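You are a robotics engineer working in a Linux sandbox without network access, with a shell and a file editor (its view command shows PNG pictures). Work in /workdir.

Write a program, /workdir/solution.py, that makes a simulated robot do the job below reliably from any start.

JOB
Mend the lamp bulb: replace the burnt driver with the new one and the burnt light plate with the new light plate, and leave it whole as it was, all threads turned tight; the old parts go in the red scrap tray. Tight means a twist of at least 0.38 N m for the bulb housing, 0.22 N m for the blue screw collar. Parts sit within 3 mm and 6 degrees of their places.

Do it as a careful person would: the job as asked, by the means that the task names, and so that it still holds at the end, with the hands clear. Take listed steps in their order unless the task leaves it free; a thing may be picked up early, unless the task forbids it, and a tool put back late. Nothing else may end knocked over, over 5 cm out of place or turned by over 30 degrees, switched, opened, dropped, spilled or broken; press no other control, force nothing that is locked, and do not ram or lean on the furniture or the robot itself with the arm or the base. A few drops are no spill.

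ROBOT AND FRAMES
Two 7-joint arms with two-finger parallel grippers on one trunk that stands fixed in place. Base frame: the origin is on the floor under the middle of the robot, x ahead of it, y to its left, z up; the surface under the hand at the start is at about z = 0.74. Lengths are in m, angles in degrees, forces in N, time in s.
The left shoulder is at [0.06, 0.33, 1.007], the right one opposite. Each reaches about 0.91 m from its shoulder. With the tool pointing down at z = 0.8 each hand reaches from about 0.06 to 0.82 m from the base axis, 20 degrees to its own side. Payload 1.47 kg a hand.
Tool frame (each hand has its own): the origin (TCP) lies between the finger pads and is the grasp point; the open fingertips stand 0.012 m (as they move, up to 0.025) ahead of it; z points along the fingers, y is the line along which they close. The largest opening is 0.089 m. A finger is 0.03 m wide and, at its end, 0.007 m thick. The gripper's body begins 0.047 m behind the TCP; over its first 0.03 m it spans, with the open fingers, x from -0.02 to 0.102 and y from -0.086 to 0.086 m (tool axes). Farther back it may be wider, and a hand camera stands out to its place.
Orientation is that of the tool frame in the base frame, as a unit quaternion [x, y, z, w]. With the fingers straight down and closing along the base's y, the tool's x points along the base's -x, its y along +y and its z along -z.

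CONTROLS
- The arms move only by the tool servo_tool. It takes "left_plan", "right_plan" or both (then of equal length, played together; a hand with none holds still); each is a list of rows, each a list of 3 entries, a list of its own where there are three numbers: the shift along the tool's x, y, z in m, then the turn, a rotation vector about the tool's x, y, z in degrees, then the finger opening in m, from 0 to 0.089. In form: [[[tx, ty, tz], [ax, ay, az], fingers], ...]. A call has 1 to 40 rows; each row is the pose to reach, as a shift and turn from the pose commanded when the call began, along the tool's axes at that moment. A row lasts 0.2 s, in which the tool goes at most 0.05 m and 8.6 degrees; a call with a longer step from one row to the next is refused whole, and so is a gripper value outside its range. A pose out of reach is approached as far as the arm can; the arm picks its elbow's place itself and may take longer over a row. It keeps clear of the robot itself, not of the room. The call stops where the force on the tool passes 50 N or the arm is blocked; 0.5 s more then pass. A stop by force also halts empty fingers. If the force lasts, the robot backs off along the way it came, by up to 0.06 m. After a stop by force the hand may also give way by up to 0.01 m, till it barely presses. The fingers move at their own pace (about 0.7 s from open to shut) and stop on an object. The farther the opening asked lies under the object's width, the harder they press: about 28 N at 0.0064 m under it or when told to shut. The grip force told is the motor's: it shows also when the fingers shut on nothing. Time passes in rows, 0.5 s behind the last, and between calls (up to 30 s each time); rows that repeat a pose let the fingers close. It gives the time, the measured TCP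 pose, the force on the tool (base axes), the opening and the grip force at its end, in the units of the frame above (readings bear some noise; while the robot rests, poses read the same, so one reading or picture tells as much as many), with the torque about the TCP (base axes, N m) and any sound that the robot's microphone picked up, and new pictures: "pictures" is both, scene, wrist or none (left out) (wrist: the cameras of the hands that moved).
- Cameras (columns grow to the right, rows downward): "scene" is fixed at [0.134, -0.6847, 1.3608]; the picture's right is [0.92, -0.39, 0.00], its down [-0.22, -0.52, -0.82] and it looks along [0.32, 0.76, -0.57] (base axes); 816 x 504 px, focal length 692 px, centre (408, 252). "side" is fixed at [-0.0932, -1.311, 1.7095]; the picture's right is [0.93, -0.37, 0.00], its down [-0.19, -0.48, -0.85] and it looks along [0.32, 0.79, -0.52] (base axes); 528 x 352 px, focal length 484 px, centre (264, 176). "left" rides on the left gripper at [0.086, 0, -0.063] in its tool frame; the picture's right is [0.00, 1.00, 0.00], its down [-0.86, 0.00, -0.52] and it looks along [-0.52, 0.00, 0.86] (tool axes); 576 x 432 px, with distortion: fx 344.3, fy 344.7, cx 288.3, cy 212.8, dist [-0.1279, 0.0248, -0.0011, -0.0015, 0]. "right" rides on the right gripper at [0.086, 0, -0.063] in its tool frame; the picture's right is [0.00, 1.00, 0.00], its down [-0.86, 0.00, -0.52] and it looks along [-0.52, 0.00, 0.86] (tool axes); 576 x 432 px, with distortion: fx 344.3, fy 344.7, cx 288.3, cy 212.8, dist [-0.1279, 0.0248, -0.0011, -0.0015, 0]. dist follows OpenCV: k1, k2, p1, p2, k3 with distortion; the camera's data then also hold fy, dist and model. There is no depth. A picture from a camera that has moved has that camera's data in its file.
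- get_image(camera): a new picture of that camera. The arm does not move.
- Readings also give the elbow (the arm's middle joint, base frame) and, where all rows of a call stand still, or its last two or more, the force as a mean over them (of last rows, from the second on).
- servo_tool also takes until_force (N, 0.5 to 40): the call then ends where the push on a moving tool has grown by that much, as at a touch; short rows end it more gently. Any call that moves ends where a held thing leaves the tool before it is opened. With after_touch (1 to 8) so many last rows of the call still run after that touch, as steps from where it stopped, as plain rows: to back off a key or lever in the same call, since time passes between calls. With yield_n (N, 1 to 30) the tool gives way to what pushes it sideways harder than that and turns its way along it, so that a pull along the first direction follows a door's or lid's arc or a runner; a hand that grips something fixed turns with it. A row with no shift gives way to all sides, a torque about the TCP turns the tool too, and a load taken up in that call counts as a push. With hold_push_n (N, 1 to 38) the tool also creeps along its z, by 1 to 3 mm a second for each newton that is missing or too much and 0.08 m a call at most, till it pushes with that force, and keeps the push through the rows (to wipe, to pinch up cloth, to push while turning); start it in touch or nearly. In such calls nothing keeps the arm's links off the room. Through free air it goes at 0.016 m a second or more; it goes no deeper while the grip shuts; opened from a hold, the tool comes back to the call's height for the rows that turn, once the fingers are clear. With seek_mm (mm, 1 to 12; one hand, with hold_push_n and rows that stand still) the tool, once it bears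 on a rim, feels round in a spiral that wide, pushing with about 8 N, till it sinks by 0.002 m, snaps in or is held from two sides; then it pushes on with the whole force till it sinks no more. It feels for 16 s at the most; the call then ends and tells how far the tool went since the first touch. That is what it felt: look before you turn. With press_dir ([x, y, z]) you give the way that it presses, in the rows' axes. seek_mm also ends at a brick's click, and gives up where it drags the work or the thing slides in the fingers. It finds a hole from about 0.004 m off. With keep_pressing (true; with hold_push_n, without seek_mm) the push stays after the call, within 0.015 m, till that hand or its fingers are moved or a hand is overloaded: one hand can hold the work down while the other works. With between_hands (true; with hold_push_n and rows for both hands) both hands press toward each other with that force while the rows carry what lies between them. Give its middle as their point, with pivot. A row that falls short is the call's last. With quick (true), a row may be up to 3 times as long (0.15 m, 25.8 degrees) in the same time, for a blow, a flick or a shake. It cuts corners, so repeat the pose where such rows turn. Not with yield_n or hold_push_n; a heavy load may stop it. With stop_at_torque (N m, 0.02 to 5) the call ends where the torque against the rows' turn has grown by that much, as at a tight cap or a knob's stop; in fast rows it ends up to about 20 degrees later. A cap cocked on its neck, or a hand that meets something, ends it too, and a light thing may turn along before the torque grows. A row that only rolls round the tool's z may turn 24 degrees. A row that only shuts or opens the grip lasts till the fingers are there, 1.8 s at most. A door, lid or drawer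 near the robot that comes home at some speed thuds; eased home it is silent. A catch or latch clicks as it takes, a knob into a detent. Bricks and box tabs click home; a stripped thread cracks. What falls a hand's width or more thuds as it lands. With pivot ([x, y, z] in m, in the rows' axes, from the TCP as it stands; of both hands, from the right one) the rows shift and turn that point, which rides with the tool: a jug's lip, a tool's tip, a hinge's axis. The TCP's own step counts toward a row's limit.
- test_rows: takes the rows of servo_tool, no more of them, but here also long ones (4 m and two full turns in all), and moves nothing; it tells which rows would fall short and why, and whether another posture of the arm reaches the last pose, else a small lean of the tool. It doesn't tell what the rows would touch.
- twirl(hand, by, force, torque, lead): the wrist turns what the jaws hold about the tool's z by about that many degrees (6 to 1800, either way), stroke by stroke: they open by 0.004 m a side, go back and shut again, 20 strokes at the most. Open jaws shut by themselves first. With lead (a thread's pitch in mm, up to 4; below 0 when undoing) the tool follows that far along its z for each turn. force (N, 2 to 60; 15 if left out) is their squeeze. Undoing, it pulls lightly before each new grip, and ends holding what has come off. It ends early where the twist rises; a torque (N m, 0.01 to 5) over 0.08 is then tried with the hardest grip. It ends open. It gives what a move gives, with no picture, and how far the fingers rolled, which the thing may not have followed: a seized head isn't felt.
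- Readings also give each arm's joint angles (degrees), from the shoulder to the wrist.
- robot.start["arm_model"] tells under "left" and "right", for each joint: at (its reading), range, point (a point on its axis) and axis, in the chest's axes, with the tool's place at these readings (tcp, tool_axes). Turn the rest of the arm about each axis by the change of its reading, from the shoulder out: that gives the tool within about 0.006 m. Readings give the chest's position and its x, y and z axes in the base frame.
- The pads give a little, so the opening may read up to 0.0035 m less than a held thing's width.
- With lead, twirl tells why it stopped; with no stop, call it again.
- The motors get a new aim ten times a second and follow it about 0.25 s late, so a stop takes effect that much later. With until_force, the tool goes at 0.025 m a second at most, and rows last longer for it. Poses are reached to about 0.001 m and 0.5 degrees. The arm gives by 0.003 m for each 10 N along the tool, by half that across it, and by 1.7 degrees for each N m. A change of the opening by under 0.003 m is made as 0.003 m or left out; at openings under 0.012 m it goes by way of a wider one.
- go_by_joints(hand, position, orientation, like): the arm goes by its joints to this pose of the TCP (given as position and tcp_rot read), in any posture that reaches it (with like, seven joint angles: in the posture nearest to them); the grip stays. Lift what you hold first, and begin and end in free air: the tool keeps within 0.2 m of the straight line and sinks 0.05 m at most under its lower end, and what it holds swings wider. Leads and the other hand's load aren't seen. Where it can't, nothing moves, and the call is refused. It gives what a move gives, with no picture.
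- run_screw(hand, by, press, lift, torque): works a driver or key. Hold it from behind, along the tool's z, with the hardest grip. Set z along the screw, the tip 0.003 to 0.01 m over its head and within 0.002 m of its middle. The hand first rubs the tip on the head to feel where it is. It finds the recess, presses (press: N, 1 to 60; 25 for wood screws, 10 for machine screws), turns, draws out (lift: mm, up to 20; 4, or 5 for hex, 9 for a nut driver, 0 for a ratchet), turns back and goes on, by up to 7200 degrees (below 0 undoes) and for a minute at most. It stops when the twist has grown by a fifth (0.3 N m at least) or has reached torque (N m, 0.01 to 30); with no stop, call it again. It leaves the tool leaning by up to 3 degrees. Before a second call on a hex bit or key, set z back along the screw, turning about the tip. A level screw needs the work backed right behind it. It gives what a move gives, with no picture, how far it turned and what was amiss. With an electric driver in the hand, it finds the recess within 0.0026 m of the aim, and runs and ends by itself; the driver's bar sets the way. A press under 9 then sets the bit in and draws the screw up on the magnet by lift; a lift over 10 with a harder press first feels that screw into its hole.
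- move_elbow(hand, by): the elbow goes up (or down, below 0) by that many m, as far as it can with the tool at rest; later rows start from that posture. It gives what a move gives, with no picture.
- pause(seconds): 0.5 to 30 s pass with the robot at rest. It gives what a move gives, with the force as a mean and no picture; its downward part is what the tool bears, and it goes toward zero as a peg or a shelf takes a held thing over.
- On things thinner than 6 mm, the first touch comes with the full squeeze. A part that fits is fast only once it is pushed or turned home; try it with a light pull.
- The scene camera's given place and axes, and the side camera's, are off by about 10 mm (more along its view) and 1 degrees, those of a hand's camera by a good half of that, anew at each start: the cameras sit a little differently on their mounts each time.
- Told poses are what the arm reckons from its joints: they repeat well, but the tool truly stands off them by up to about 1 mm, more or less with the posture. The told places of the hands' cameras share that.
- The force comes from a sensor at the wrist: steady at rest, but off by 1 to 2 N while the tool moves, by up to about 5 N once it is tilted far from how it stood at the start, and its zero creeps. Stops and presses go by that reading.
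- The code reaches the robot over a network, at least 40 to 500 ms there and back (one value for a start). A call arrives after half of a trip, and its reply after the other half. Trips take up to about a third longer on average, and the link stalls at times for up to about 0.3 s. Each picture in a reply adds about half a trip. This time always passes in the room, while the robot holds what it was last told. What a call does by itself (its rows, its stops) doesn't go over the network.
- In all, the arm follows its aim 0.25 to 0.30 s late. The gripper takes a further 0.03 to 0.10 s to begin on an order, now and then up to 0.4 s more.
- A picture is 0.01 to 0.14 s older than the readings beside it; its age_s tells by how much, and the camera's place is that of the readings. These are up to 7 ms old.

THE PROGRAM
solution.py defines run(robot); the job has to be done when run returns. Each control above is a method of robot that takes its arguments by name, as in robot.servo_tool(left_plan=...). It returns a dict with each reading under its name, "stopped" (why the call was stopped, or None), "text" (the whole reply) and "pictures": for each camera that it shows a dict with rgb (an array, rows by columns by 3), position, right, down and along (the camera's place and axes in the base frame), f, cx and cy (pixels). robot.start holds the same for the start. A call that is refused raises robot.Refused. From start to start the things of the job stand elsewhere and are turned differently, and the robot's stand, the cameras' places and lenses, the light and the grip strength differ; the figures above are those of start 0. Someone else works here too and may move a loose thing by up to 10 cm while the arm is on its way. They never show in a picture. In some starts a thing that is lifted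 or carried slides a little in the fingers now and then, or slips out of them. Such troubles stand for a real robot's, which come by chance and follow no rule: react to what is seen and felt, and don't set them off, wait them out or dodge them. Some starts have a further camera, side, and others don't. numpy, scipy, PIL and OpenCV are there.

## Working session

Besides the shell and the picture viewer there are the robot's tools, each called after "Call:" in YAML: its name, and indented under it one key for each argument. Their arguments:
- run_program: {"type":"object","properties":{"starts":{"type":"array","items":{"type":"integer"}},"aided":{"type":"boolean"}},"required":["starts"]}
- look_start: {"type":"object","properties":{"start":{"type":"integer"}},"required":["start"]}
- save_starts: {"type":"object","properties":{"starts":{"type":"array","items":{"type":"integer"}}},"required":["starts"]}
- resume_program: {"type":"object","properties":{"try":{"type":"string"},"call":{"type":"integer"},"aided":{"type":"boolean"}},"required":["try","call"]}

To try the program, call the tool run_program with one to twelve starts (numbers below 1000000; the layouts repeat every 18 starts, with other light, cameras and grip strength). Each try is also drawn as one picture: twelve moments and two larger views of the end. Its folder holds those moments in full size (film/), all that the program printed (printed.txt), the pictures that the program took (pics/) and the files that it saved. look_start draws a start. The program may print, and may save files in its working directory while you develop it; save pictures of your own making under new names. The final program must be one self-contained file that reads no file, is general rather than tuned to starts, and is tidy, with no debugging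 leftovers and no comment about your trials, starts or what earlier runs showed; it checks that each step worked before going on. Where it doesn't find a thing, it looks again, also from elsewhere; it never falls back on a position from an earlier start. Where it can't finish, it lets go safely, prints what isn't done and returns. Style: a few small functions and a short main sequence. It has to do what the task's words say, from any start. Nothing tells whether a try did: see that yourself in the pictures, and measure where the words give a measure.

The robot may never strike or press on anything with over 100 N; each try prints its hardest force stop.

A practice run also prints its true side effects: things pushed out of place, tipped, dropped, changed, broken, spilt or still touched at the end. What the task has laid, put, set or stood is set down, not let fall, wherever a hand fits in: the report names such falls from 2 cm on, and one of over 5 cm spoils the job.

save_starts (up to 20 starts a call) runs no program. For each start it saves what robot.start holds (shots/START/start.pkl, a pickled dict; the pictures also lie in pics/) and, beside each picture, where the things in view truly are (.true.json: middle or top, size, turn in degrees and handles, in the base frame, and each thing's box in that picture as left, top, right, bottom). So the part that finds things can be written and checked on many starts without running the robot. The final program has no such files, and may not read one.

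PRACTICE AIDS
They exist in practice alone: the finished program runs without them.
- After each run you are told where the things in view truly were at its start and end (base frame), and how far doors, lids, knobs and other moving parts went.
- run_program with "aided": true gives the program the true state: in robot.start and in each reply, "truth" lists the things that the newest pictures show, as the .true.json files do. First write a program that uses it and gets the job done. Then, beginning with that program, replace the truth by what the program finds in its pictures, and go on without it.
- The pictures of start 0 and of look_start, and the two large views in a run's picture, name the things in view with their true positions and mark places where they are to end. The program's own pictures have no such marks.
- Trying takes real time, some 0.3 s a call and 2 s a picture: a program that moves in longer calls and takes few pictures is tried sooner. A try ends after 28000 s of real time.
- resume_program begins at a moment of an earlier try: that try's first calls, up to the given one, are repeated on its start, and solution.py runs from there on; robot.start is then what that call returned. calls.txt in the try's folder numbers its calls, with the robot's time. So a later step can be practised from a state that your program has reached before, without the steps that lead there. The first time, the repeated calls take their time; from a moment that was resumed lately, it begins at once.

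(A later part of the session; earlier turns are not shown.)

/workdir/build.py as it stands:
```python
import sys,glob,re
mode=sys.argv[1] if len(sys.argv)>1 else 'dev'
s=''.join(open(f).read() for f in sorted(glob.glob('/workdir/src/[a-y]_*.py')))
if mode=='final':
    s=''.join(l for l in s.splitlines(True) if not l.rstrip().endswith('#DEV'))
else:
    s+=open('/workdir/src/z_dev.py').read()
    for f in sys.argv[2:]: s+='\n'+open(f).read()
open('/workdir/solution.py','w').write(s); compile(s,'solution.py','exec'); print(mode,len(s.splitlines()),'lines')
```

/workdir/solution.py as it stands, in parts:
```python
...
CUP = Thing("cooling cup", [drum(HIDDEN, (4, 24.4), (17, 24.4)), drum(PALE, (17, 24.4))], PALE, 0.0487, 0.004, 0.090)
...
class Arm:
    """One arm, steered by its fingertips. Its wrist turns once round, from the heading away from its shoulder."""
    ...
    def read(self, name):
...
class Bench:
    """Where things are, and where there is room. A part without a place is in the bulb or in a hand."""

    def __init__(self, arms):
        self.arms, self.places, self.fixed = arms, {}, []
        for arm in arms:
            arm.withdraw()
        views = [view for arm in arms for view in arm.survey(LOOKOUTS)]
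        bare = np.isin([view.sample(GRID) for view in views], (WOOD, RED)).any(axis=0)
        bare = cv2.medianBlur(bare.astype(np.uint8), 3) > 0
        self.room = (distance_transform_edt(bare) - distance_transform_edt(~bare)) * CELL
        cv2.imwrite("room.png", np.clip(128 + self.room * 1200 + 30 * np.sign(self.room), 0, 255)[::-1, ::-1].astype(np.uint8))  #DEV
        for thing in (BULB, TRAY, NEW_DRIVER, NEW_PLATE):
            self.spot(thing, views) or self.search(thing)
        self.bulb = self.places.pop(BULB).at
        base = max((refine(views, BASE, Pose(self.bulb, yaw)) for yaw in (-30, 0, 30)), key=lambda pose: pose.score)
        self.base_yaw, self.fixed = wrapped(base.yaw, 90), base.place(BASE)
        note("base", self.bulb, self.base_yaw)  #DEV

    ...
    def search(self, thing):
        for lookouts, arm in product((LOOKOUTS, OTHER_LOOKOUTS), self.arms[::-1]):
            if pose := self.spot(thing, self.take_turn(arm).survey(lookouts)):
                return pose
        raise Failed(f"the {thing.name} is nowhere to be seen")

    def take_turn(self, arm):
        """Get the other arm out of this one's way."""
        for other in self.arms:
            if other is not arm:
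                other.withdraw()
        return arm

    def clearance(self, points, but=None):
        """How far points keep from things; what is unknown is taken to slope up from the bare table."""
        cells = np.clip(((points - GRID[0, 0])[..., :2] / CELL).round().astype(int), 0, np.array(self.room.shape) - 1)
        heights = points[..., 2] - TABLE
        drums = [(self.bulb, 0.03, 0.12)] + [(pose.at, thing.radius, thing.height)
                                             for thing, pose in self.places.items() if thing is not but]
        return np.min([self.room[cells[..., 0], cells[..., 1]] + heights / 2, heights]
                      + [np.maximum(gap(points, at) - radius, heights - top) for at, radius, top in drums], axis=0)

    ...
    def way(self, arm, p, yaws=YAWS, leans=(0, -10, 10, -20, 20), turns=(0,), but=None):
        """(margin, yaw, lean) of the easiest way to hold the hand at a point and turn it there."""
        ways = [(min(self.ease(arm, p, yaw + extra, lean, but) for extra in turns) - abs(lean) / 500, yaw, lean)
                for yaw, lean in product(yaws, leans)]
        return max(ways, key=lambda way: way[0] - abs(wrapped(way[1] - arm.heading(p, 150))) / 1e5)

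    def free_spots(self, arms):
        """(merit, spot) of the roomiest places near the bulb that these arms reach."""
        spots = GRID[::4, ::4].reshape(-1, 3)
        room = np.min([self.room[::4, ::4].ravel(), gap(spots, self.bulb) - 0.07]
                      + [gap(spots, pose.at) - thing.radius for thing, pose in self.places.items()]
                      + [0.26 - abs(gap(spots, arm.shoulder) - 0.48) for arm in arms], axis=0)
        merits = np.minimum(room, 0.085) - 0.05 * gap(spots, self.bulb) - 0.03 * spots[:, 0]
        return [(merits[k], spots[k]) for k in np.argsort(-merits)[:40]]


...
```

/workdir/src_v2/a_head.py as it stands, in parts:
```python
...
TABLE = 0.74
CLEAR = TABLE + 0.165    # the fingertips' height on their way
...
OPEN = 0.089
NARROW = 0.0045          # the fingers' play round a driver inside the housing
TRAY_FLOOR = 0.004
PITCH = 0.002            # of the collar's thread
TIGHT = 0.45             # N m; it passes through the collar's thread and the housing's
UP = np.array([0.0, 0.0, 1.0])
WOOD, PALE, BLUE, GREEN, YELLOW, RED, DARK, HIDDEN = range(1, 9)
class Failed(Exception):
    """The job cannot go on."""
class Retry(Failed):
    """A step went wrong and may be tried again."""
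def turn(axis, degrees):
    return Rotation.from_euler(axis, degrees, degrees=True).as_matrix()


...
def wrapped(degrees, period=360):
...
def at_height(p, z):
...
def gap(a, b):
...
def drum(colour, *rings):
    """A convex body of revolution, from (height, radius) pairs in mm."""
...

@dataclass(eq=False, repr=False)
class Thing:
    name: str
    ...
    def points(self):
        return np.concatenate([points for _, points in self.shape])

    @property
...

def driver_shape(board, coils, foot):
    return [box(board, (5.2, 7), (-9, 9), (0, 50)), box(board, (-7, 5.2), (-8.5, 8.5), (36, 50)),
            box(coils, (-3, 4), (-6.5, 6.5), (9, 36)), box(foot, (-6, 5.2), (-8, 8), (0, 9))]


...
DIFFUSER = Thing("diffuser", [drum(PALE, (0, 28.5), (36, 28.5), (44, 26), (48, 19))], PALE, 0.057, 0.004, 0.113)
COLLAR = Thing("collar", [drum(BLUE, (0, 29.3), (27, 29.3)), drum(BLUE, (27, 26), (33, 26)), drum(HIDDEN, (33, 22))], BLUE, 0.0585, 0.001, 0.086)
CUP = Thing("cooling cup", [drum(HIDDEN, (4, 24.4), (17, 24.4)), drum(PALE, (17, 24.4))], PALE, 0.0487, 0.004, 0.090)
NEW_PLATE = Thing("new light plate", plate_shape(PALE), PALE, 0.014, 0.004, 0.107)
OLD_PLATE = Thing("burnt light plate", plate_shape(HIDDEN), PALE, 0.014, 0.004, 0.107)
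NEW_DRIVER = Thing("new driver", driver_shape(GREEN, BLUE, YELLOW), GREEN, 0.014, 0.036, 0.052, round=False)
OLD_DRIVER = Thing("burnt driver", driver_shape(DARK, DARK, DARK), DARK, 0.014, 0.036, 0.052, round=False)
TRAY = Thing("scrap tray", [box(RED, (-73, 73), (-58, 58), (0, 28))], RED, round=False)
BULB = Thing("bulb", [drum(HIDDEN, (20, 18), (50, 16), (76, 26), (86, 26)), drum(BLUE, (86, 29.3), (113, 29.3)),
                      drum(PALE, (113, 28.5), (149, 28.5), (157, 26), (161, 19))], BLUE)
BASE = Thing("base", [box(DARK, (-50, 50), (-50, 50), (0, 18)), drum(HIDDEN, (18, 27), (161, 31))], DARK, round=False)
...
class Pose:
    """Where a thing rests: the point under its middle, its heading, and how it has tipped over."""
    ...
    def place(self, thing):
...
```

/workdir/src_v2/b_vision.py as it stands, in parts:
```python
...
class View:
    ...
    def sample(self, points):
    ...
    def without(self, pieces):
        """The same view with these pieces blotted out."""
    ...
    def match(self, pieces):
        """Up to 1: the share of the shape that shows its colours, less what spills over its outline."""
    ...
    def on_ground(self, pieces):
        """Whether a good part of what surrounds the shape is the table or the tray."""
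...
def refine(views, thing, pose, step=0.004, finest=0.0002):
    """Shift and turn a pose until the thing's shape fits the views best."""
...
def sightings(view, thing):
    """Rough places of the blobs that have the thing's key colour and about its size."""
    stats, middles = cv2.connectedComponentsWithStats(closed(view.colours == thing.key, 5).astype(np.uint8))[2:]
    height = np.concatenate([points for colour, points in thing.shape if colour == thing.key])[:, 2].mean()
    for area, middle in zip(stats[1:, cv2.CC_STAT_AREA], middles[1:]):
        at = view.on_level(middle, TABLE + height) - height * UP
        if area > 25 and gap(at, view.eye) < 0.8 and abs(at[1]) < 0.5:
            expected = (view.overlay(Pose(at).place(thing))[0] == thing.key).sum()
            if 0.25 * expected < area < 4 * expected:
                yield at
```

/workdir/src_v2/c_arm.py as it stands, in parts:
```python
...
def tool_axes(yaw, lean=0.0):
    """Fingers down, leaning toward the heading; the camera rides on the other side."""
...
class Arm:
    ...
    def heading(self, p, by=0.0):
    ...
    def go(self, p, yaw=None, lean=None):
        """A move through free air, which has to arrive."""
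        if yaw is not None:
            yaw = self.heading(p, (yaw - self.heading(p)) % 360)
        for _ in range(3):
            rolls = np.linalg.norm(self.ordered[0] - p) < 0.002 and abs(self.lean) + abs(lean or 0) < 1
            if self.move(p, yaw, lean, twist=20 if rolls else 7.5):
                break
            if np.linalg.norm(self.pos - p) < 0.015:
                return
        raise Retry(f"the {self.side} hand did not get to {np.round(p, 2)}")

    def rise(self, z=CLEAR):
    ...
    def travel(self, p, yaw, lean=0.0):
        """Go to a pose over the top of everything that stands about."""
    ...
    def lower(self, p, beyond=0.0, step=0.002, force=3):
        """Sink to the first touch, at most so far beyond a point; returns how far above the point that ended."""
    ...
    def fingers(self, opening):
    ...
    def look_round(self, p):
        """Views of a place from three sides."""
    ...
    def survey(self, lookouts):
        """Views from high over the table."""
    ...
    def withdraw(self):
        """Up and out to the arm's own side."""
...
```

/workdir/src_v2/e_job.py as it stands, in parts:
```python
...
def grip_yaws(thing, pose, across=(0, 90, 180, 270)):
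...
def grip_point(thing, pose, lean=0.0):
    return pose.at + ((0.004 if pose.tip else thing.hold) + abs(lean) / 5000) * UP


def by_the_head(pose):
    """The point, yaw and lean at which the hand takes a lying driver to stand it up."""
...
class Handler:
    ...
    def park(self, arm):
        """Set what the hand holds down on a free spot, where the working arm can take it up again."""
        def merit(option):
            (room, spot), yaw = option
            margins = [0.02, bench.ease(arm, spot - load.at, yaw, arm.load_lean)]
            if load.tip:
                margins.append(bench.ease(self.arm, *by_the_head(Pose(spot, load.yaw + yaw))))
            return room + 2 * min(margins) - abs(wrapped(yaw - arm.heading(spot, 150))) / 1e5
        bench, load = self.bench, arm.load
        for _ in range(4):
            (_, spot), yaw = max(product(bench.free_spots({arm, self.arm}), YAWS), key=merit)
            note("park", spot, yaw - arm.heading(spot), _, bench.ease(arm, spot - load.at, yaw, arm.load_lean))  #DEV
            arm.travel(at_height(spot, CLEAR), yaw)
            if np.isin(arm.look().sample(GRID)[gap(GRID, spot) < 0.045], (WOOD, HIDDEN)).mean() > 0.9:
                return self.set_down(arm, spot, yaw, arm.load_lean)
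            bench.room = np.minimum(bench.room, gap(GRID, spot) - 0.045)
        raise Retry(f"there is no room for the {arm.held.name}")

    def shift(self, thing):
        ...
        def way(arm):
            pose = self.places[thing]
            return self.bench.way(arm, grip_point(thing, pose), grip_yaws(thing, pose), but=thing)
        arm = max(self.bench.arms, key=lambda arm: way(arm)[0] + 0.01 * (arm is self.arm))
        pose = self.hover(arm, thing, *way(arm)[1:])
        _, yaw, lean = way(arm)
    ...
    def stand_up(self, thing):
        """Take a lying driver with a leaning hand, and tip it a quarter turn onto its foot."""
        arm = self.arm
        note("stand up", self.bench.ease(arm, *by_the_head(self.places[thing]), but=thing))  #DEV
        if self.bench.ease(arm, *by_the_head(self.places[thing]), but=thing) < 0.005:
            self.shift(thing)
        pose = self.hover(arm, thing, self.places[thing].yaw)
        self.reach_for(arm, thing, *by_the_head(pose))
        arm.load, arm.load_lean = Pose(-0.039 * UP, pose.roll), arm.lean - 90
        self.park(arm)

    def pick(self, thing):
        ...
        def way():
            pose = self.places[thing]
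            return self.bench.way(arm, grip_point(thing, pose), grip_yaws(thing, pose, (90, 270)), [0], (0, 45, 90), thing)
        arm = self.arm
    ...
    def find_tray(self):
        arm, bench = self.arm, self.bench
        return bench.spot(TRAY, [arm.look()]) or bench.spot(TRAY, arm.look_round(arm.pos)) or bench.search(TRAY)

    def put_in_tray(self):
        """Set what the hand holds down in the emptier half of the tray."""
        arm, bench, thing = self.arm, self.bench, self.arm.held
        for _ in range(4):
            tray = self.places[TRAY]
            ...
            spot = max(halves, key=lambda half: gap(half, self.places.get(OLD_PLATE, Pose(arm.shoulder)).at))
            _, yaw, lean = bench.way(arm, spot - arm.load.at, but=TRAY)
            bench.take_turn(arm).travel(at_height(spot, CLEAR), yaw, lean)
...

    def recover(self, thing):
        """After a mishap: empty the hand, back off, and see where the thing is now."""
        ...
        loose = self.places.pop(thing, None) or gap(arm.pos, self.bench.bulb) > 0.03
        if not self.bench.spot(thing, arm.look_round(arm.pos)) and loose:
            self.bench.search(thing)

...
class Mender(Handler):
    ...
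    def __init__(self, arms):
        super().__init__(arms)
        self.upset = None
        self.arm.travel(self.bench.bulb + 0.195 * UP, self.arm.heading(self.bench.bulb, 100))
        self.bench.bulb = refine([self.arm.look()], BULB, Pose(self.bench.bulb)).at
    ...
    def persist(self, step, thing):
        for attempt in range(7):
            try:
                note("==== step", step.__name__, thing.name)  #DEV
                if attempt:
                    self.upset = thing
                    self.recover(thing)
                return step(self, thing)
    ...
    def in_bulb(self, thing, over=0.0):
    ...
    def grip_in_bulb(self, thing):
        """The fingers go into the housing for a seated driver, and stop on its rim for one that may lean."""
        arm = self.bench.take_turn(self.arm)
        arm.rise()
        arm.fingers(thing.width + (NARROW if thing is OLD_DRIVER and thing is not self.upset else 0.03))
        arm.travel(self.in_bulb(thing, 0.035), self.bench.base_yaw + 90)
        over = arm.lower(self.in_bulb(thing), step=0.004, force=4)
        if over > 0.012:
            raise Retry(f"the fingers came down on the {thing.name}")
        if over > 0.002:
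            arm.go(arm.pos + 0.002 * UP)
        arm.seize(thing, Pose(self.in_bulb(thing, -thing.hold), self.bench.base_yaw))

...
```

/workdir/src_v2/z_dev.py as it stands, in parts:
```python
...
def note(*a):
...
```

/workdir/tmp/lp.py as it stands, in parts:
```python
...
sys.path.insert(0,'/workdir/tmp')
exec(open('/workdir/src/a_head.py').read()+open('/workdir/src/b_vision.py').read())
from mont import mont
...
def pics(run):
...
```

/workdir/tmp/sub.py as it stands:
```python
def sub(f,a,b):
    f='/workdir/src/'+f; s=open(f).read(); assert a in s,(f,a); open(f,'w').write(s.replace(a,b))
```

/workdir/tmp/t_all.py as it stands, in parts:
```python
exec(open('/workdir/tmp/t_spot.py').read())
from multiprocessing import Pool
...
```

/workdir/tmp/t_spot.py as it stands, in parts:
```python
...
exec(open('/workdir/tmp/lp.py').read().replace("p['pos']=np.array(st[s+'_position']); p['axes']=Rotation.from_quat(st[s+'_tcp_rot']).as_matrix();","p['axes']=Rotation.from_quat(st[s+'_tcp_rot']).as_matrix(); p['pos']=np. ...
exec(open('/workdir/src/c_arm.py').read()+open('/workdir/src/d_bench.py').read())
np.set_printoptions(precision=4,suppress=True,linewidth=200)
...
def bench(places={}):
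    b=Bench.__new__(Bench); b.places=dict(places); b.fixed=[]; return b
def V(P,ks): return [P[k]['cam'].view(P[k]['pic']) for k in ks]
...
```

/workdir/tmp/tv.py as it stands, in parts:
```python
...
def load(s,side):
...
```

```bash
cd /workdir; grep -h "^# shift\|^# pick\|^# stand up" runs/018_*/log.txt | sort | uniq | cut -c1-80 | awk 'NR%2==0' | head -40
python3 - <<'E'
import sys; sys.path.insert(0,'tmp')
from sub import sub
sub('a_head.py','''    return Rotation.from_euler(axis, degrees, degrees=True).as_matrix()''','''    return cv2.Rodrigues(np.radians(degrees) * np.eye(3)["xyz".index(axis)])[0]''')
sub('a_head.py','''def driver_shape(''','''def driver_shape(''')
sub('a_head.py','''        return np.concatenate([points for _, points in self.shape])
''','''        return corners(self.shape)
''')
sub('a_head.py','''@dataclass(eq=False, repr=False)
class Thing:''','''def corners(pieces):
    return np.concatenate([points for _, points in pieces])


@dataclass(eq=False, repr=False)
class Thing:''')
sub('b_vision.py','''    height = np.concatenate([points for colour, points in thing.shape if colour == thing.key])[:, 2].mean()''','''    height = corners(piece for piece in thing.shape if piece[0] == thing.key)[:, 2].mean()''')
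sub('c_arm.py','''            rolls = np.linalg.norm(self.ordered[0] - p) < 0.002 and abs(self.lean) + abs(lean or 0) < 1
''','''            rolls = np.linalg.norm(self.ordered[0] - p) < 0.002 and self.ordered[1][2, 2] < -0.9999 and not lean
''')
E
cat > src/d_bench.py <<'E'
# ---------------------------------------------------------------- the table and what stands on it

LOOKOUTS = [(0.25, 0.25, 10), (0.27, 0.05, -20), (0.5, 0.2, 10)]
OTHER_LOOKOUTS = [(0.4, 0.35, -90), (0.55, 0.1, 130), (0.4, 0.0, 50)]
YAWS = np.arange(0, 360, 15)
SIDES = np.array([turn("z", yaw)[:, 0] for yaw in YAWS] + [UP]).T
CELL = 0.005
GRID = np.stack(np.meshgrid(np.arange(0, 1, CELL), np.arange(-0.6, 0.6, CELL), [TABLE], indexing="ij"), -1)[:, :, 0]
HAND = np.array([*product((-15, 15), (-62, 62), [-35]), *product((-15, 15), (-80, 80), [-55]),
                 *product((-22, 22), (-86, -43, 0, 43, 86), [-72]), *product((60, 102), (-20, 20), [-72]),
                 *product((-45, 45), (-55, 0, 55), (-125, -205, -295))]) / 1000


class Bench:
    """Where things are, and where there is room. A part without a place is in the bulb or in a hand."""

    def __init__(self, arms):
        self.arms, self.places, self.fixed, self.room = arms, {}, [], np.ones(GRID.shape[:2])
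        for arm in arms:
            arm.withdraw()
        views = [view for arm in arms for view in arm.survey(LOOKOUTS)]
        for thing in (BULB, TRAY, NEW_DRIVER, NEW_PLATE):
            self.find(thing, views)
        self.bulb = self.places.pop(BULB).at
        base = max((refine(views, BASE, Pose(self.bulb, yaw)) for yaw in (-30, 0, 30)), key=lambda pose: pose.score)
        self.base_yaw, self.fixed = wrapped(base.yaw, 90), base.place(BASE)
        bare = np.any([view.sample(GRID) == WOOD for view in views] + [self.clearance(GRID) < 0.015], axis=0)
        bare = cv2.medianBlur(bare.astype(np.uint8), 3) > 0
        self.room = (distance_transform_edt(bare) - distance_transform_edt(~bare)) * CELL
        cv2.imwrite("room.png", np.clip(128 + self.room * 1200 + 30 * np.sign(self.room), 0, 255)[::-1, ::-1].astype(np.uint8))  #DEV
        note("base", self.bulb, self.base_yaw)  #DEV

    def room_at(self, points):
        """The distance to the table's edge or to what cannot be named on it."""
        cells = np.clip(((points - GRID[0, 0])[..., :2] / CELL).round().astype(int), 0, np.array(self.room.shape) - 1)
        return self.room[cells[..., 0], cells[..., 1]]

    def in_tray(self, p):
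        tray = self.places.get(TRAY)
        return bool(tray) and np.all(abs(turn("z", -tray.yaw) @ (p - tray.at))[:2] < (0.07, 0.055))

    def spot(self, thing, views):
        """Note the thing's place, if the views show it on the table apart from the other things."""
        others = [piece for other, pose in self.places.items() if other not in (thing, TRAY) for piece in pose.place(other)]
        views = [view.without(others + self.fixed) for view in views]
        poses = []
        for view in views:
            for at in sightings(view, thing):
                at = at + TRAY_FLOOR * UP * (thing is not TRAY and self.in_tray(at))
                fits = [refine([view], thing, Pose(at, *stance), finest=0.002) for stance in thing.stances]
                poses += [pose for pose in fits if pose.score > 0.45 and self.room_at(pose.at) > -0.01
                          and (thing is BULB or view.on_ground(pose.place(thing)))]
        note("spot", thing.name, *[(p.at[:2], round(p.yaw), p.tip, p.roll, round(p.score, 2), round(sum(max(v.match(p.place(thing)), 0) for v in views), 2)) for p in sorted(poses, key=lambda p: -sum(max(v.match(p.place(thing)), 0) for v in views))[:3]])  #DEV
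        if poses:
            best = max(poses, key=lambda pose: sum(max(view.match(pose.place(thing)), 0) for view in views))
            self.places[thing] = refine([view for view in views if view.match(best.place(thing)) > 0.4], thing, best)
            note("   at", self.places[thing])  #DEV
            return self.places[thing]

    def search(self, thing):
        for lookouts, arm in product((LOOKOUTS, OTHER_LOOKOUTS), self.arms[::-1]):
            if pose := self.spot(thing, self.take_turn(arm).survey(lookouts)):
                return pose

    def find(self, thing, views):
        if pose := self.spot(thing, views) or self.search(thing):
            return pose
        raise Failed(f"the {thing.name} is nowhere to be seen")

    def take_turn(self, arm):
        """Get the other arm out of this one's way."""
        for other in self.arms:
            if other is not arm:
                other.withdraw()
        return arm

    def clearance(self, points, but=()):
        """How far points keep from things; what is unknown is taken to slope up from the bare table."""
        bodies = [corners(pose.place(thing)) for thing, pose in self.places.items() if thing not in but]
        bodies += [piece for _, piece in self.fixed]
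        return np.min([(points @ SIDES - (body @ SIDES).max(axis=0)).max(axis=-1) for body in bodies]
                      + [self.room_at(points) + (points[..., 2] - TABLE) / 2], axis=0)

    def ease(self, arm, thing, p, yaw, lean=0.0):
        """The least margin of a hand about a thing: to the other things, its reach, and its wrist's stops."""
        axes, tips = tool_axes(yaw, lean), list(product((-0.01, 0.01), np.array([-0.5, 0.5]) * (thing.width + 0.04), [0]))
        clear = self.clearance(p + np.r_[HAND, tips] @ axes.T, (thing, self.in_tray(p) and TRAY)).min()
        reach = np.linalg.norm(at_height(p, CLEAR) - 0.295 * axes[:, 2] - arm.shoulder)
        roll = abs(wrapped(yaw - arm.heading(p)))
        return min(clear, 0.72 - reach, reach - 0.3, (roll - 20) / 1000, (285 + 2 * lean - roll) / 1000, 0.03)

    def way(self, arm, thing, p, yaws=YAWS, leans=(0, -10, 10, -20, 20), turns=(0,)):
        """(margin, yaw, lean) of the easiest way to hold the hand at a point and turn it there."""
        ways = [(min(self.ease(arm, thing, p, yaw + extra, lean) for extra in turns) - abs(lean) / 2000, yaw, lean)
                for yaw, lean in product(yaws, leans)]
        return max(ways, key=lambda way: way[0] - abs(wrapped(way[1] - arm.heading(p, 150))) / 1e5)

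    def free_spots(self, arms):
        """(merit, spot) of the roomiest places near the bulb that these arms reach."""
        spots = GRID[::4, ::4].reshape(-1, 3)
        room = np.min([self.clearance(spots), gap(spots, self.bulb) - 0.07]
                      + [0.26 - abs(gap(spots, arm.shoulder) - 0.48) for arm in arms], axis=0)
        merits = np.minimum(room, 0.085) - 0.05 * gap(spots, self.bulb) - 0.03 * spots[:, 0]
        return [(merits[k], spots[k]) for k in np.argsort(-merits)[:40]]


E
```

```text
# pick burnt driver (0.0300 165 0) 
# pick burnt driver (0.0300 525 0) 
# pick burnt driver (0.0300 90.0000 0) 
# pick burnt light plate (-0.0970 135 0) 
# pick burnt light plate (-0.1823 105 0) 
# pick burnt light plate (0.0017 210 0) 
# pick burnt light plate (0.0019 210 0) 
# pick burnt light plate (0.0022 210 0) 
# pick collar (0.0250 180 0) 
# pick collar (0.0300 90 0) 
# pick cooling cup (-0.2273 330 0) 
# pick cooling cup (0.0161 60 0) 
# pick cooling cup (0.0260 90 0) 
# pick cooling cup (0.0300 240 0) 
# pick diffuser (-0.0009 210 0) 
# pick diffuser (-0.0105 285 0) 
# pick diffuser (-0.0570 135 0) 
# pick diffuser (-0.0660 105 0) 
# pick diffuser (-0.1680 150 0) 
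# pick diffuser (0.0089 195 0) 
# pick diffuser (0.0095 195 0) 
# pick diffuser (0.0300 90 0) 
# pick new driver (-0.0339 534.0000 0) 
# pick new driver (0.0030 171.0000 0) 
# pick new driver (0.0229 82.5000 0) 
# pick new driver (0.0300 416.2500 0) 
# pick new driver (0.0300 450 0) 
# pick new driver (0.0300 522.0000 0) 
# pick new driver (0.0300 555 0) 
# pick new light plate (-0.1182 120 0) 
# pick new light plate (0.0130 90 0) 
# pick new light plate (0.0230 60 0) 
# pick new light plate (0.0244 75 0) 
# shift left (-0.0090 198.0000 0) 
# shift left (-0.0176 129.7500 0) 
# shift left (-0.0181 129.0000 0) 
# shift left (-0.0184 129.0000 0) 
# shift left (0.0004 450.7500 0) 
# shift left (0.0006 450.0000 0) 
# shift left (0.0011 450.0000 0) 
```

```bash
cd /workdir; python3 - <<'E'
import sys; sys.path.insert(0,'tmp')
from sub import sub
sub('d_bench.py','abs(lean) / 2000','abs(lean) / 500')
sub('d_bench.py','''        return bool(tray) and np.all(abs(turn("z", -tray.yaw) @ (p - tray.at))[:2] < (0.07, 0.055))''','''        return bool(tray) and all(abs(turn("z", -tray.yaw) @ (p - tray.at))[:2] < (0.07, 0.055))''')
sub('d_bench.py','(thing, self.in_tray(p) and TRAY)','[thing] + [TRAY] * self.in_tray(p)')
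f='e_job.py'
sub(f,'''            margins = [0.02, bench.ease(arm, spot - load.at, yaw, arm.load_lean)]
            if load.tip:
                margins.append(bench.ease(self.arm, *by_the_head(Pose(spot, load.yaw + yaw))))''','''            margins = [0.02, bench.ease(arm, thing, spot - load.at, yaw, arm.load_lean)]
            if load.tip:
                margins.append(bench.ease(self.arm, thing, *by_the_head(Pose(spot, load.yaw + yaw))))''')
sub(f,'''        bench, load = self.bench, arm.load
''','''        bench, thing, load = self.bench, arm.held, arm.load
''')
sub(f,'bench.ease(arm, spot - load.at, yaw, arm.load_lean))  #DEV','bench.ease(arm, thing, spot - load.at, yaw, arm.load_lean))  #DEV')
sub(f,'''there is no room for the {arm.held.name}''','''there is no room for the {thing.name}''')
sub(f,'''            return self.bench.way(arm, grip_point(thing, pose), grip_yaws(thing, pose), but=thing)
        arm = max(self.bench.arms, key=lambda arm: way(arm)[0] + 0.01 * (arm is self.arm))
''','''            return self.bench.way(arm, thing, grip_point(thing, pose), grip_yaws(thing, pose))
        arm = max(self.bench.arms, key=lambda arm: way(arm)[0] + 0.01 * (arm is self.arm))
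        if way(arm)[0] < -0.06:
            raise Failed(f"the {thing.name} is out of reach")
''')
sub(f,'''self.bench.ease(arm, *by_the_head(self.places[thing]), but=thing)''','''self.bench.ease(arm, thing, *by_the_head(self.places[thing]))''')
sub(f,'''self.bench.way(arm, grip_point(thing, pose), grip_yaws(thing, pose, (90, 270)), [0], (0, 45, 90), thing)''','''self.bench.way(arm, thing, grip_point(thing, pose), grip_yaws(thing, pose, (90, 270)), [0], (0, 45, 90))''')
sub(f,'''bench.spot(TRAY, arm.look_round(arm.pos)) or bench.search(TRAY)''','''bench.find(TRAY, arm.look_round(arm.pos))''')
sub(f,'''bench.way(arm, spot - arm.load.at, but=TRAY)''','''bench.way(arm, thing, spot - arm.load.at)''')
sub(f,'''    def recover(self, thing):''','''    def recover(self, thing, thorough):''')
sub(f,'''arm.look_round(arm.pos)) and loose:''','''arm.look_round(arm.pos)) and (loose or thorough):''')
sub(f,'''                    self.recover(thing)''','''                    self.recover(thing, thorough=attempt == 2)''')
sub(f,'''        """The fingers go into the housing for a seated driver, and stop on its rim for one that may lean."""
        arm = self.bench.take_turn(self.arm)
        arm.rise()
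        arm.fingers(thing.width + (NARROW if thing is OLD_DRIVER and thing is not self.upset else 0.03))
        arm.travel(self.in_bulb(thing, 0.035), self.bench.base_yaw + 90)
        over = arm.lower(self.in_bulb(thing), step=0.004, force=4)
        if over > 0.012:
            raise Retry(f"the fingers came down on the {thing.name}")
        if over > 0.002:
            arm.go(arm.pos + 0.002 * UP)
''','''        """The fingers go into the housing for a seated driver, and close over its rim on one that may lean."""
        arm = self.bench.take_turn(self.arm)
        askew = self.attempt > 0 and not thing.round
        p = self.in_bulb(thing, 0.008 * askew)
        arm.rise()
        arm.fingers(OPEN if askew else thing.width + (0.03 if thing.round else NARROW))
        arm.travel(self.in_bulb(thing, 0.035), self.bench.base_yaw + 90 * (1 + askew * (self.attempt + 1) % 2))
        over = arm.lower(p, step=0.004, force=4)
        if over > 0.012:
            raise Retry(f"the fingers came down on the {thing.name}")
        if over > 0.002:
            arm.go(arm.pos + 0.002 * UP)
''')
sub(f,'''        self.upset = None
''','''        self.attempt = 0
''')
sub(f,'''        for attempt in range(7):''','''        for self.attempt in range(7):''')
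sub(f,'''                if attempt:
                    self.upset = thing
                    self.recover(thing, thorough=attempt == 2)''','''                if self.attempt:
                    self.recover(thing, thorough=self.attempt == 2)''')
E
grep -n "base_yaw + 90" src/e_job.py
```

```text
184:        arm.travel(self.in_bulb(thing, 0.035), self.bench.base_yaw + 90 * (1 + askew * (self.attempt + 1) % 2))
```

```bash
cd /workdir; python3 - <<'E'
import sys; sys.path.insert(0,'tmp')
from sub import sub
f='e_job.py'
sub(f,'''self.bench.base_yaw + 90 * (1 + askew * (self.attempt + 1) % 2))''','''self.bench.base_yaw + (180 if askew and self.attempt % 2 == 0 else 90))''')
sub(f,'''        for self.attempt in range(7):
            try:
''','''        for attempt in range(7):
            self.attempt = attempt
            try:
''')
sub(f,'''                if self.attempt:
                    self.recover(thing, thorough=self.attempt == 2)''','''                if attempt:
                    self.recover(thing, thorough=attempt == 2)''')
s=open('tmp/t_spot.py').read().replace("b.fixed=[];","b.fixed=[]; b.room=np.ones(GRID.shape[:2]);"); open('tmp/t_spot.py','w').write(s)
E
python3 build.py dev; python3 -m pyflakes solution.py 2>&1 | head; time python3 tmp/t_all.py | cut -c1-230
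cat > tmp/t_room.py <<'E'
exec(open('/workdir/tmp/t_spot.py').read())
exec(open('/workdir/src/e_job.py').read())
def note(*a): pass
class FA:
    def __init__(s,side,views): s.side=side; s.v=views; s.sign=1 if side=='left' else -1; s.shoulder=np.array([.06,.33*s.sign,1.007])
    def withdraw(s): pass
    def survey(s,l): return s.v
    heading=Arm.heading
ims=[]
for s in range(3,15):
    P=pics('017_start%d'%s); ks=list(P)[:6]; v=V(P,ks)
    arms=[FA('right',v[:3]),FA('left',v[3:])]
    t=time.time(); b=Bench(arms); t=time.time()-t
    ims.append(cv2.imread('room.png'))
    arm=min(arms,key=lambda a: gap([b.bulb,b.places[TRAY].at],a.shoulder).max())
    out=[]
    for th in (NEW_DRIVER,NEW_PLATE):
        pose=b.places[th]
        out.append((round(b.way(arm,th,grip_point(th,pose),grip_yaws(th,pose,(90,270)),[0],(0,45,90))[0],3),[np.round(b.way(a,th,grip_point(th,pose),grip_yaws(th,pose)),3).tolist() for a in arms]))
    t1=time.time(); fs=b.free_spots([arm]); m=[b.ease(arm,CUP,sp,y) for _,sp in fs for y in YAWS]; t1=time.time()-t1
    print(s,arm.side,'%.1f %.1f'%(t,t1),out,fs[0])
cv2.imwrite('/workdir/tmp/a.png',np.vstack([np.hstack(ims[i:i+4]) for i in range(0,12,4)]))
E
cd tmp; python3 t_room.py | sed 's/np.float64//g'
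```

```text
dev 931 lines
python3.13: No module named pyflakes
017_start3 | bulb 0.6/0.80 | scrap 2.2/0.94 | new d 1.4/0.61 y83 t0 | new l 2.8/0.82 | cooli 0.8/0.99 | white 1.1/0.97 | new l 1.1/0.94 | blue  0.3/0.86 | old 1.2/1.00
017_start4 | bulb 2.7/0.78 | scrap 2.6/0.95 | new d 2.9/0.71 y83 t0 | new l 5.6/0.63 | old 1.6/1.00
017_start5 | bulb 2.5/0.76 | scrap 2.7/0.94 | new d 4.3/0.79 y89 t90 | new l 2.2/0.74 | old 2.2/1.00
017_start6 | bulb 4.1/0.82 | scrap 5.8/0.87 | new d 5.1/0.51 y95 t0 | new l 4.7/0.83 | cooli 1.5/0.98 | white 1.3/0.97 | new l 0.0/0.92 | blue  2.0/0.86 | old 1.7/1.00
017_start7 | bulb 2.4/0.70 | scrap 4.0/0.85 | new d 1.8/0.58 y94 t0 | new l 1.1/0.77 | cooli 0.8/0.99 | new l 0.0/0.93 | old 1.2/1.00
017_start8 | bulb 2.4/0.75 | scrap 4.2/0.96 | new d 4.4/0.71 y86 t0 | new l 4.9/0.82 | cooli 3.0/0.98 | white 2.0/0.97 | new l 0.9/0.92 | blue  2.9/0.86 | old 1.9/1.00
017_start9 | bulb 1.8/0.72 | scrap 2.6/0.85 | new d 2.5/0.77 y94 t0 | new l 2.7/0.82 | cooli 1.0/0.99 | white 0.8/0.97 | new l 0.5/0.93 | blue  1.3/0.76 | old 0.9/0.99
017_start10 | bulb 1.2/0.82 | scrap 2.3/0.86 | new d 2.5/0.71 y90 t0 | new l 3.2/0.82 | cooli 1.8/0.99 | white 0.8/0.96 | new l 0.6/0.94 | blue  2.5/0.78 | old 2.0/1.00
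017_start11 | bulb 3.8/0.72 | scrap 2.5/0.90 | new d 4.0/0.69 y90 t0 | new l 3.6/0.88 | cooli 1.0/0.99 | white 1.0/0.94 | new l 1.3/0.94 | blue  0.8/0.82 | old 2.3/1.00
017_start12 | bulb 1.3/0.71 | scrap 1.6/0.92 | new d 6.5/0.54 y51 t0 | new l 1.2/0.77 | cooli 1.8/0.98 | white 0.4/0.96 | new l 1.0/0.92 | blue  0.7/0.88 | old 0.8/1.00
017_start13 | bulb 2.8/0.69 | scrap 3.5/0.93 | new d 2.6/0.64 y81 t0 | new l 1.6/0.72 | cooli 1.8/0.98 | white 1.4/0.93 | new l 0.6/0.91 | blue  0.9/0.75 | old 0.7/1.00
017_start14 | bulb 1.7/0.79 | scrap 2.0/0.94 | new d 1.8/0.78 y88 t0 | new l 2.5/0.83 | cooli 1.2/0.99 | white 0.7/0.95 | new l 0.5/0.92 | blue  3.2/0.74 | old 1.2/1.00
3 left 3.5 0.3 [((-0.001), [[0.03, 127.5, 0.0], [0.022, 127.5, 0.0]]), ((0.025), [[0.03, 120.0, 0.0], [0.03, 105.0, 0.0]])] ((0.06704534124254276), array([ 0.34, -0.02,  0.74]))
4 left 3.2 0.3 [((-0.091), [[0.03, 127.5, 0.0], [-0.03, 127.5, -20.0]]), ((-0.044), [[-0.052, 210.0, -20.0], [-0.014, 165.0, -10.0]])] ((0.062452605463202346), array([0.48, 0.08, 0.74]))
5 left 3.2 0.3 [((0.008), [[0.024, 198.0, 0.0], [0.03, 18.0, 0.0]]), ((-0.0), [[0.027, 255.0, 0.0], [0.027, 255.0, 0.0]])] ((0.06830803382378305), array([ 0.28, -0.04,  0.74]))
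6 left 4.4 0.3 [((0.022), [[0.03, 608.25, 0.0], [0.03, 428.25, 0.0]]), ((0.001), [[0.03, 90.0, 0.0], [0.009, 90.0, -10.0]])] ((0.06228900902321234), array([0.48, 0.06, 0.74]))
7 right 4.2 0.3 [((0.002), [[0.011, 85.5, 0.0], [-0.038, 175.5, -10.0]]), ((0.025), [[0.03, 165.0, 0.0], [-0.01, 150.0, -20.0]])] ((0.06542734819662943), array([ 0.38, -0.08,  0.74]))
8 left 4.1 0.3 [((-0.013), [[0.01, 175.5, 0.0], [0.01, 175.5, 0.0]]), ((-0.075), [[0.03, 120.0, 0.0], [-0.026, 105.0, -20.0]])] ((0.06392583764290882), array([0.44, 0.04, 0.74]))
9 left 4.8 0.3 [((-0.015), [[0.021, 306.75, 0.0], [-0.001, 306.75, 0.0]]), ((0.021), [[0.03, 165.0, 0.0], [0.03, 150.0, 0.0]])] ((0.06513612583745028), array([ 0.4 , -0.02,  0.74]))
10 left 3.4 0.4 [((0.021), [[0.03, 538.5, 0.0], [0.03, 538.5, 0.0]]), ((-0.116), [[0.03, 150.0, 0.0], [-0.054, 135.0, -20.0]])] ((0.06698410646393098), array([ 0.34, -0.04,  0.74]))
11 right 5.1 0.3 [((0.009), [[0.013, 129.0, 0.0], [0.013, 129.0, 0.0]]), ((0.03), [[0.03, 165.0, 0.0], [0.03, 90.0, 0.0]])] ((0.0636753725627818), array([ 0.38, -0.24,  0.74]))
12 left 4.4 0.3 [((0.004), [[0.011, 459.0, 0.0], [0.027, 369.0, 0.0]]), (0.03, [[0.03, 210.0, 0.0], [0.03, 120.0, 0.0]])] ((0.06740276650365658), array([ 0.3 , -0.12,  0.74]))
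13 left 2.9 0.3 [((-0.099), [[0.03, 186.0, 0.0], [-0.065, 96.0, -20.0]]), (0.03, [[0.03, 180.0, 0.0], [0.03, 105.0, 0.0]])] ((0.06227027781588976), array([0.48, 0.08, 0.74]))
14 right 3.0 0.3 [((0.026), [[0.03, 136.5, 0.0], [0.03, 406.5, 0.0]]), ((0.001), [[0.018, 75.0, 0.0], [0.015, 75.0, 0.0]])] ((0.0682466165496851), array([ 0.3 , -0.08,  0.74]))
real	0m28.083s
user	0m52.153s
sys	0m0.699s
```

```bash
cd /workdir; python3 - <<'E'
import sys; sys.path.insert(0,'tmp')
from sub import sub
sub('d_bench.py','''        bodies += [piece for _, piece in self.fixed]
''','''        top = max([RIM] + [part.seat + part.height for part in PARTS if part not in [*self.places, *but]])
        bodies += [np.minimum(piece, [np.inf, np.inf, TABLE + top]) for _, piece in self.fixed]
''')
sub('a_head.py','''TRAY = Thing(''','''PARTS = [DIFFUSER, COLLAR, CUP, NEW_PLATE, OLD_PLATE, NEW_DRIVER, OLD_DRIVER]
TRAY = Thing(''')
sub('a_head.py','''TRAY_FLOOR = 0.004
''','''TRAY_FLOOR = 0.004
RIM = 0.094              # the housing's height over the table
''')
sub('a_head.py','''[drum(HIDDEN, (4, 24.4), (17, 24.4)), drum(PALE, (17, 24.4))]''','''[drum(HIDDEN, (4, 24.4), (17, 24.4)), drum(PALE, (17, 24.4))]''')
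s=open('tmp/t_room.py').read().replace("    out=[]\n","    out=[]\n    for q in (DIFFUSER,COLLAR,CUP,OLD_PLATE,OLD_DRIVER): b.places[q]=Pose(np.array([0,0,.74]))\n"); open('tmp/t_room.py','w').write(s)
E
cd tmp; python3 t_room.py | sed 's/np.float64//g' | cut -c1-190; cd ..; python3 build.py dev
```

```text
3 left 3.7 0.5 [((0.001), [[0.03, 127.5, 0.0], [0.022, 127.5, 0.0]]), ((0.025), [[0.03, 120.0, 0.0], [0.03, 105.0, 0.0]])] ((0.06704534124254276), array([ 0.34, -0.02,  0.74]))
4 left 3.1 0.5 [((-0.091), [[0.03, 127.5, 0.0], [-0.03, 127.5, -20.0]]), ((-0.044), [[-0.049, 210.0, -20.0], [-0.014, 165.0, -10.0]])] ((0.062452605463202346), array([0.48, 0.08, 0.74]))
5 left 3.1 0.5 [((0.008), [[0.024, 198.0, 0.0], [0.03, 18.0, 0.0]]), ((0.009), [[0.03, 255.0, 0.0], [0.03, 255.0, 0.0]])] ((0.06830803382378305), array([ 0.28, -0.04,  0.74]))
6 left 4.1 0.5 [((0.022), [[0.03, 608.25, 0.0], [0.03, 428.25, 0.0]]), ((0.001), [[0.03, 90.0, 0.0], [0.009, 90.0, -10.0]])] ((0.06228900902321234), array([0.48, 0.06, 0.74]))
7 right 3.8 0.4 [((0.002), [[0.011, 85.5, 0.0], [-0.017, 175.5, -20.0]]), ((0.025), [[0.03, 165.0, 0.0], [-0.01, 150.0, -20.0]])] ((0.06542734819662943), array([ 0.38, -0.08,  0.74]))
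8 left 4.2 0.5 [((-0.003), [[0.018, 355.5, 0.0], [0.014, 445.5, 0.0]]), ((-0.075), [[0.03, 120.0, 0.0], [-0.026, 105.0, -20.0]])] ((0.06392583764290882), array([0.44, 0.04, 0.74]))
9 left 4.9 0.5 [((-0.003), [[0.021, 306.75, 0.0], [0.014, 486.75, 0.0]]), ((0.021), [[0.03, 165.0, 0.0], [0.03, 150.0, 0.0]])] ((0.06513612583745028), array([ 0.4 , -0.02,  0.74]))
10 left 3.2 0.4 [((0.021), [[0.03, 538.5, 0.0], [0.03, 538.5, 0.0]]), ((-0.116), [[0.03, 150.0, 0.0], [-0.054, 135.0, -20.0]])] ((0.06698410646393098), array([ 0.34, -0.04,  0.74]))
11 right 4.8 0.5 [((0.009), [[0.014, 129.0, 0.0], [0.014, 129.0, 0.0]]), ((0.03), [[0.03, 165.0, 0.0], [0.03, 90.0, 0.0]])] ((0.0636753725627818), array([ 0.38, -0.24,  0.74]))
12 left 4.4 0.5 [((0.004), [[0.011, 459.0, 0.0], [0.027, 369.0, 0.0]]), (0.03, [[0.03, 210.0, 0.0], [0.03, 120.0, 0.0]])] ((0.06740276650365658), array([ 0.3 , -0.12,  0.74]))
13 left 2.9 0.5 [((-0.099), [[0.03, 186.0, 0.0], [-0.065, 96.0, -20.0]]), (0.03, [[0.03, 180.0, 0.0], [0.03, 105.0, 0.0]])] ((0.06227027781588976), array([0.48, 0.08, 0.74]))
14 right 2.8 0.5 [((0.026), [[0.03, 136.5, 0.0], [0.03, 406.5, 0.0]]), ((0.005), [[0.018, 75.0, 0.0], [0.015, 75.0, 0.0]])] ((0.0682466165496851), array([ 0.3 , -0.08,  0.74]))
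dev 934 lines
```

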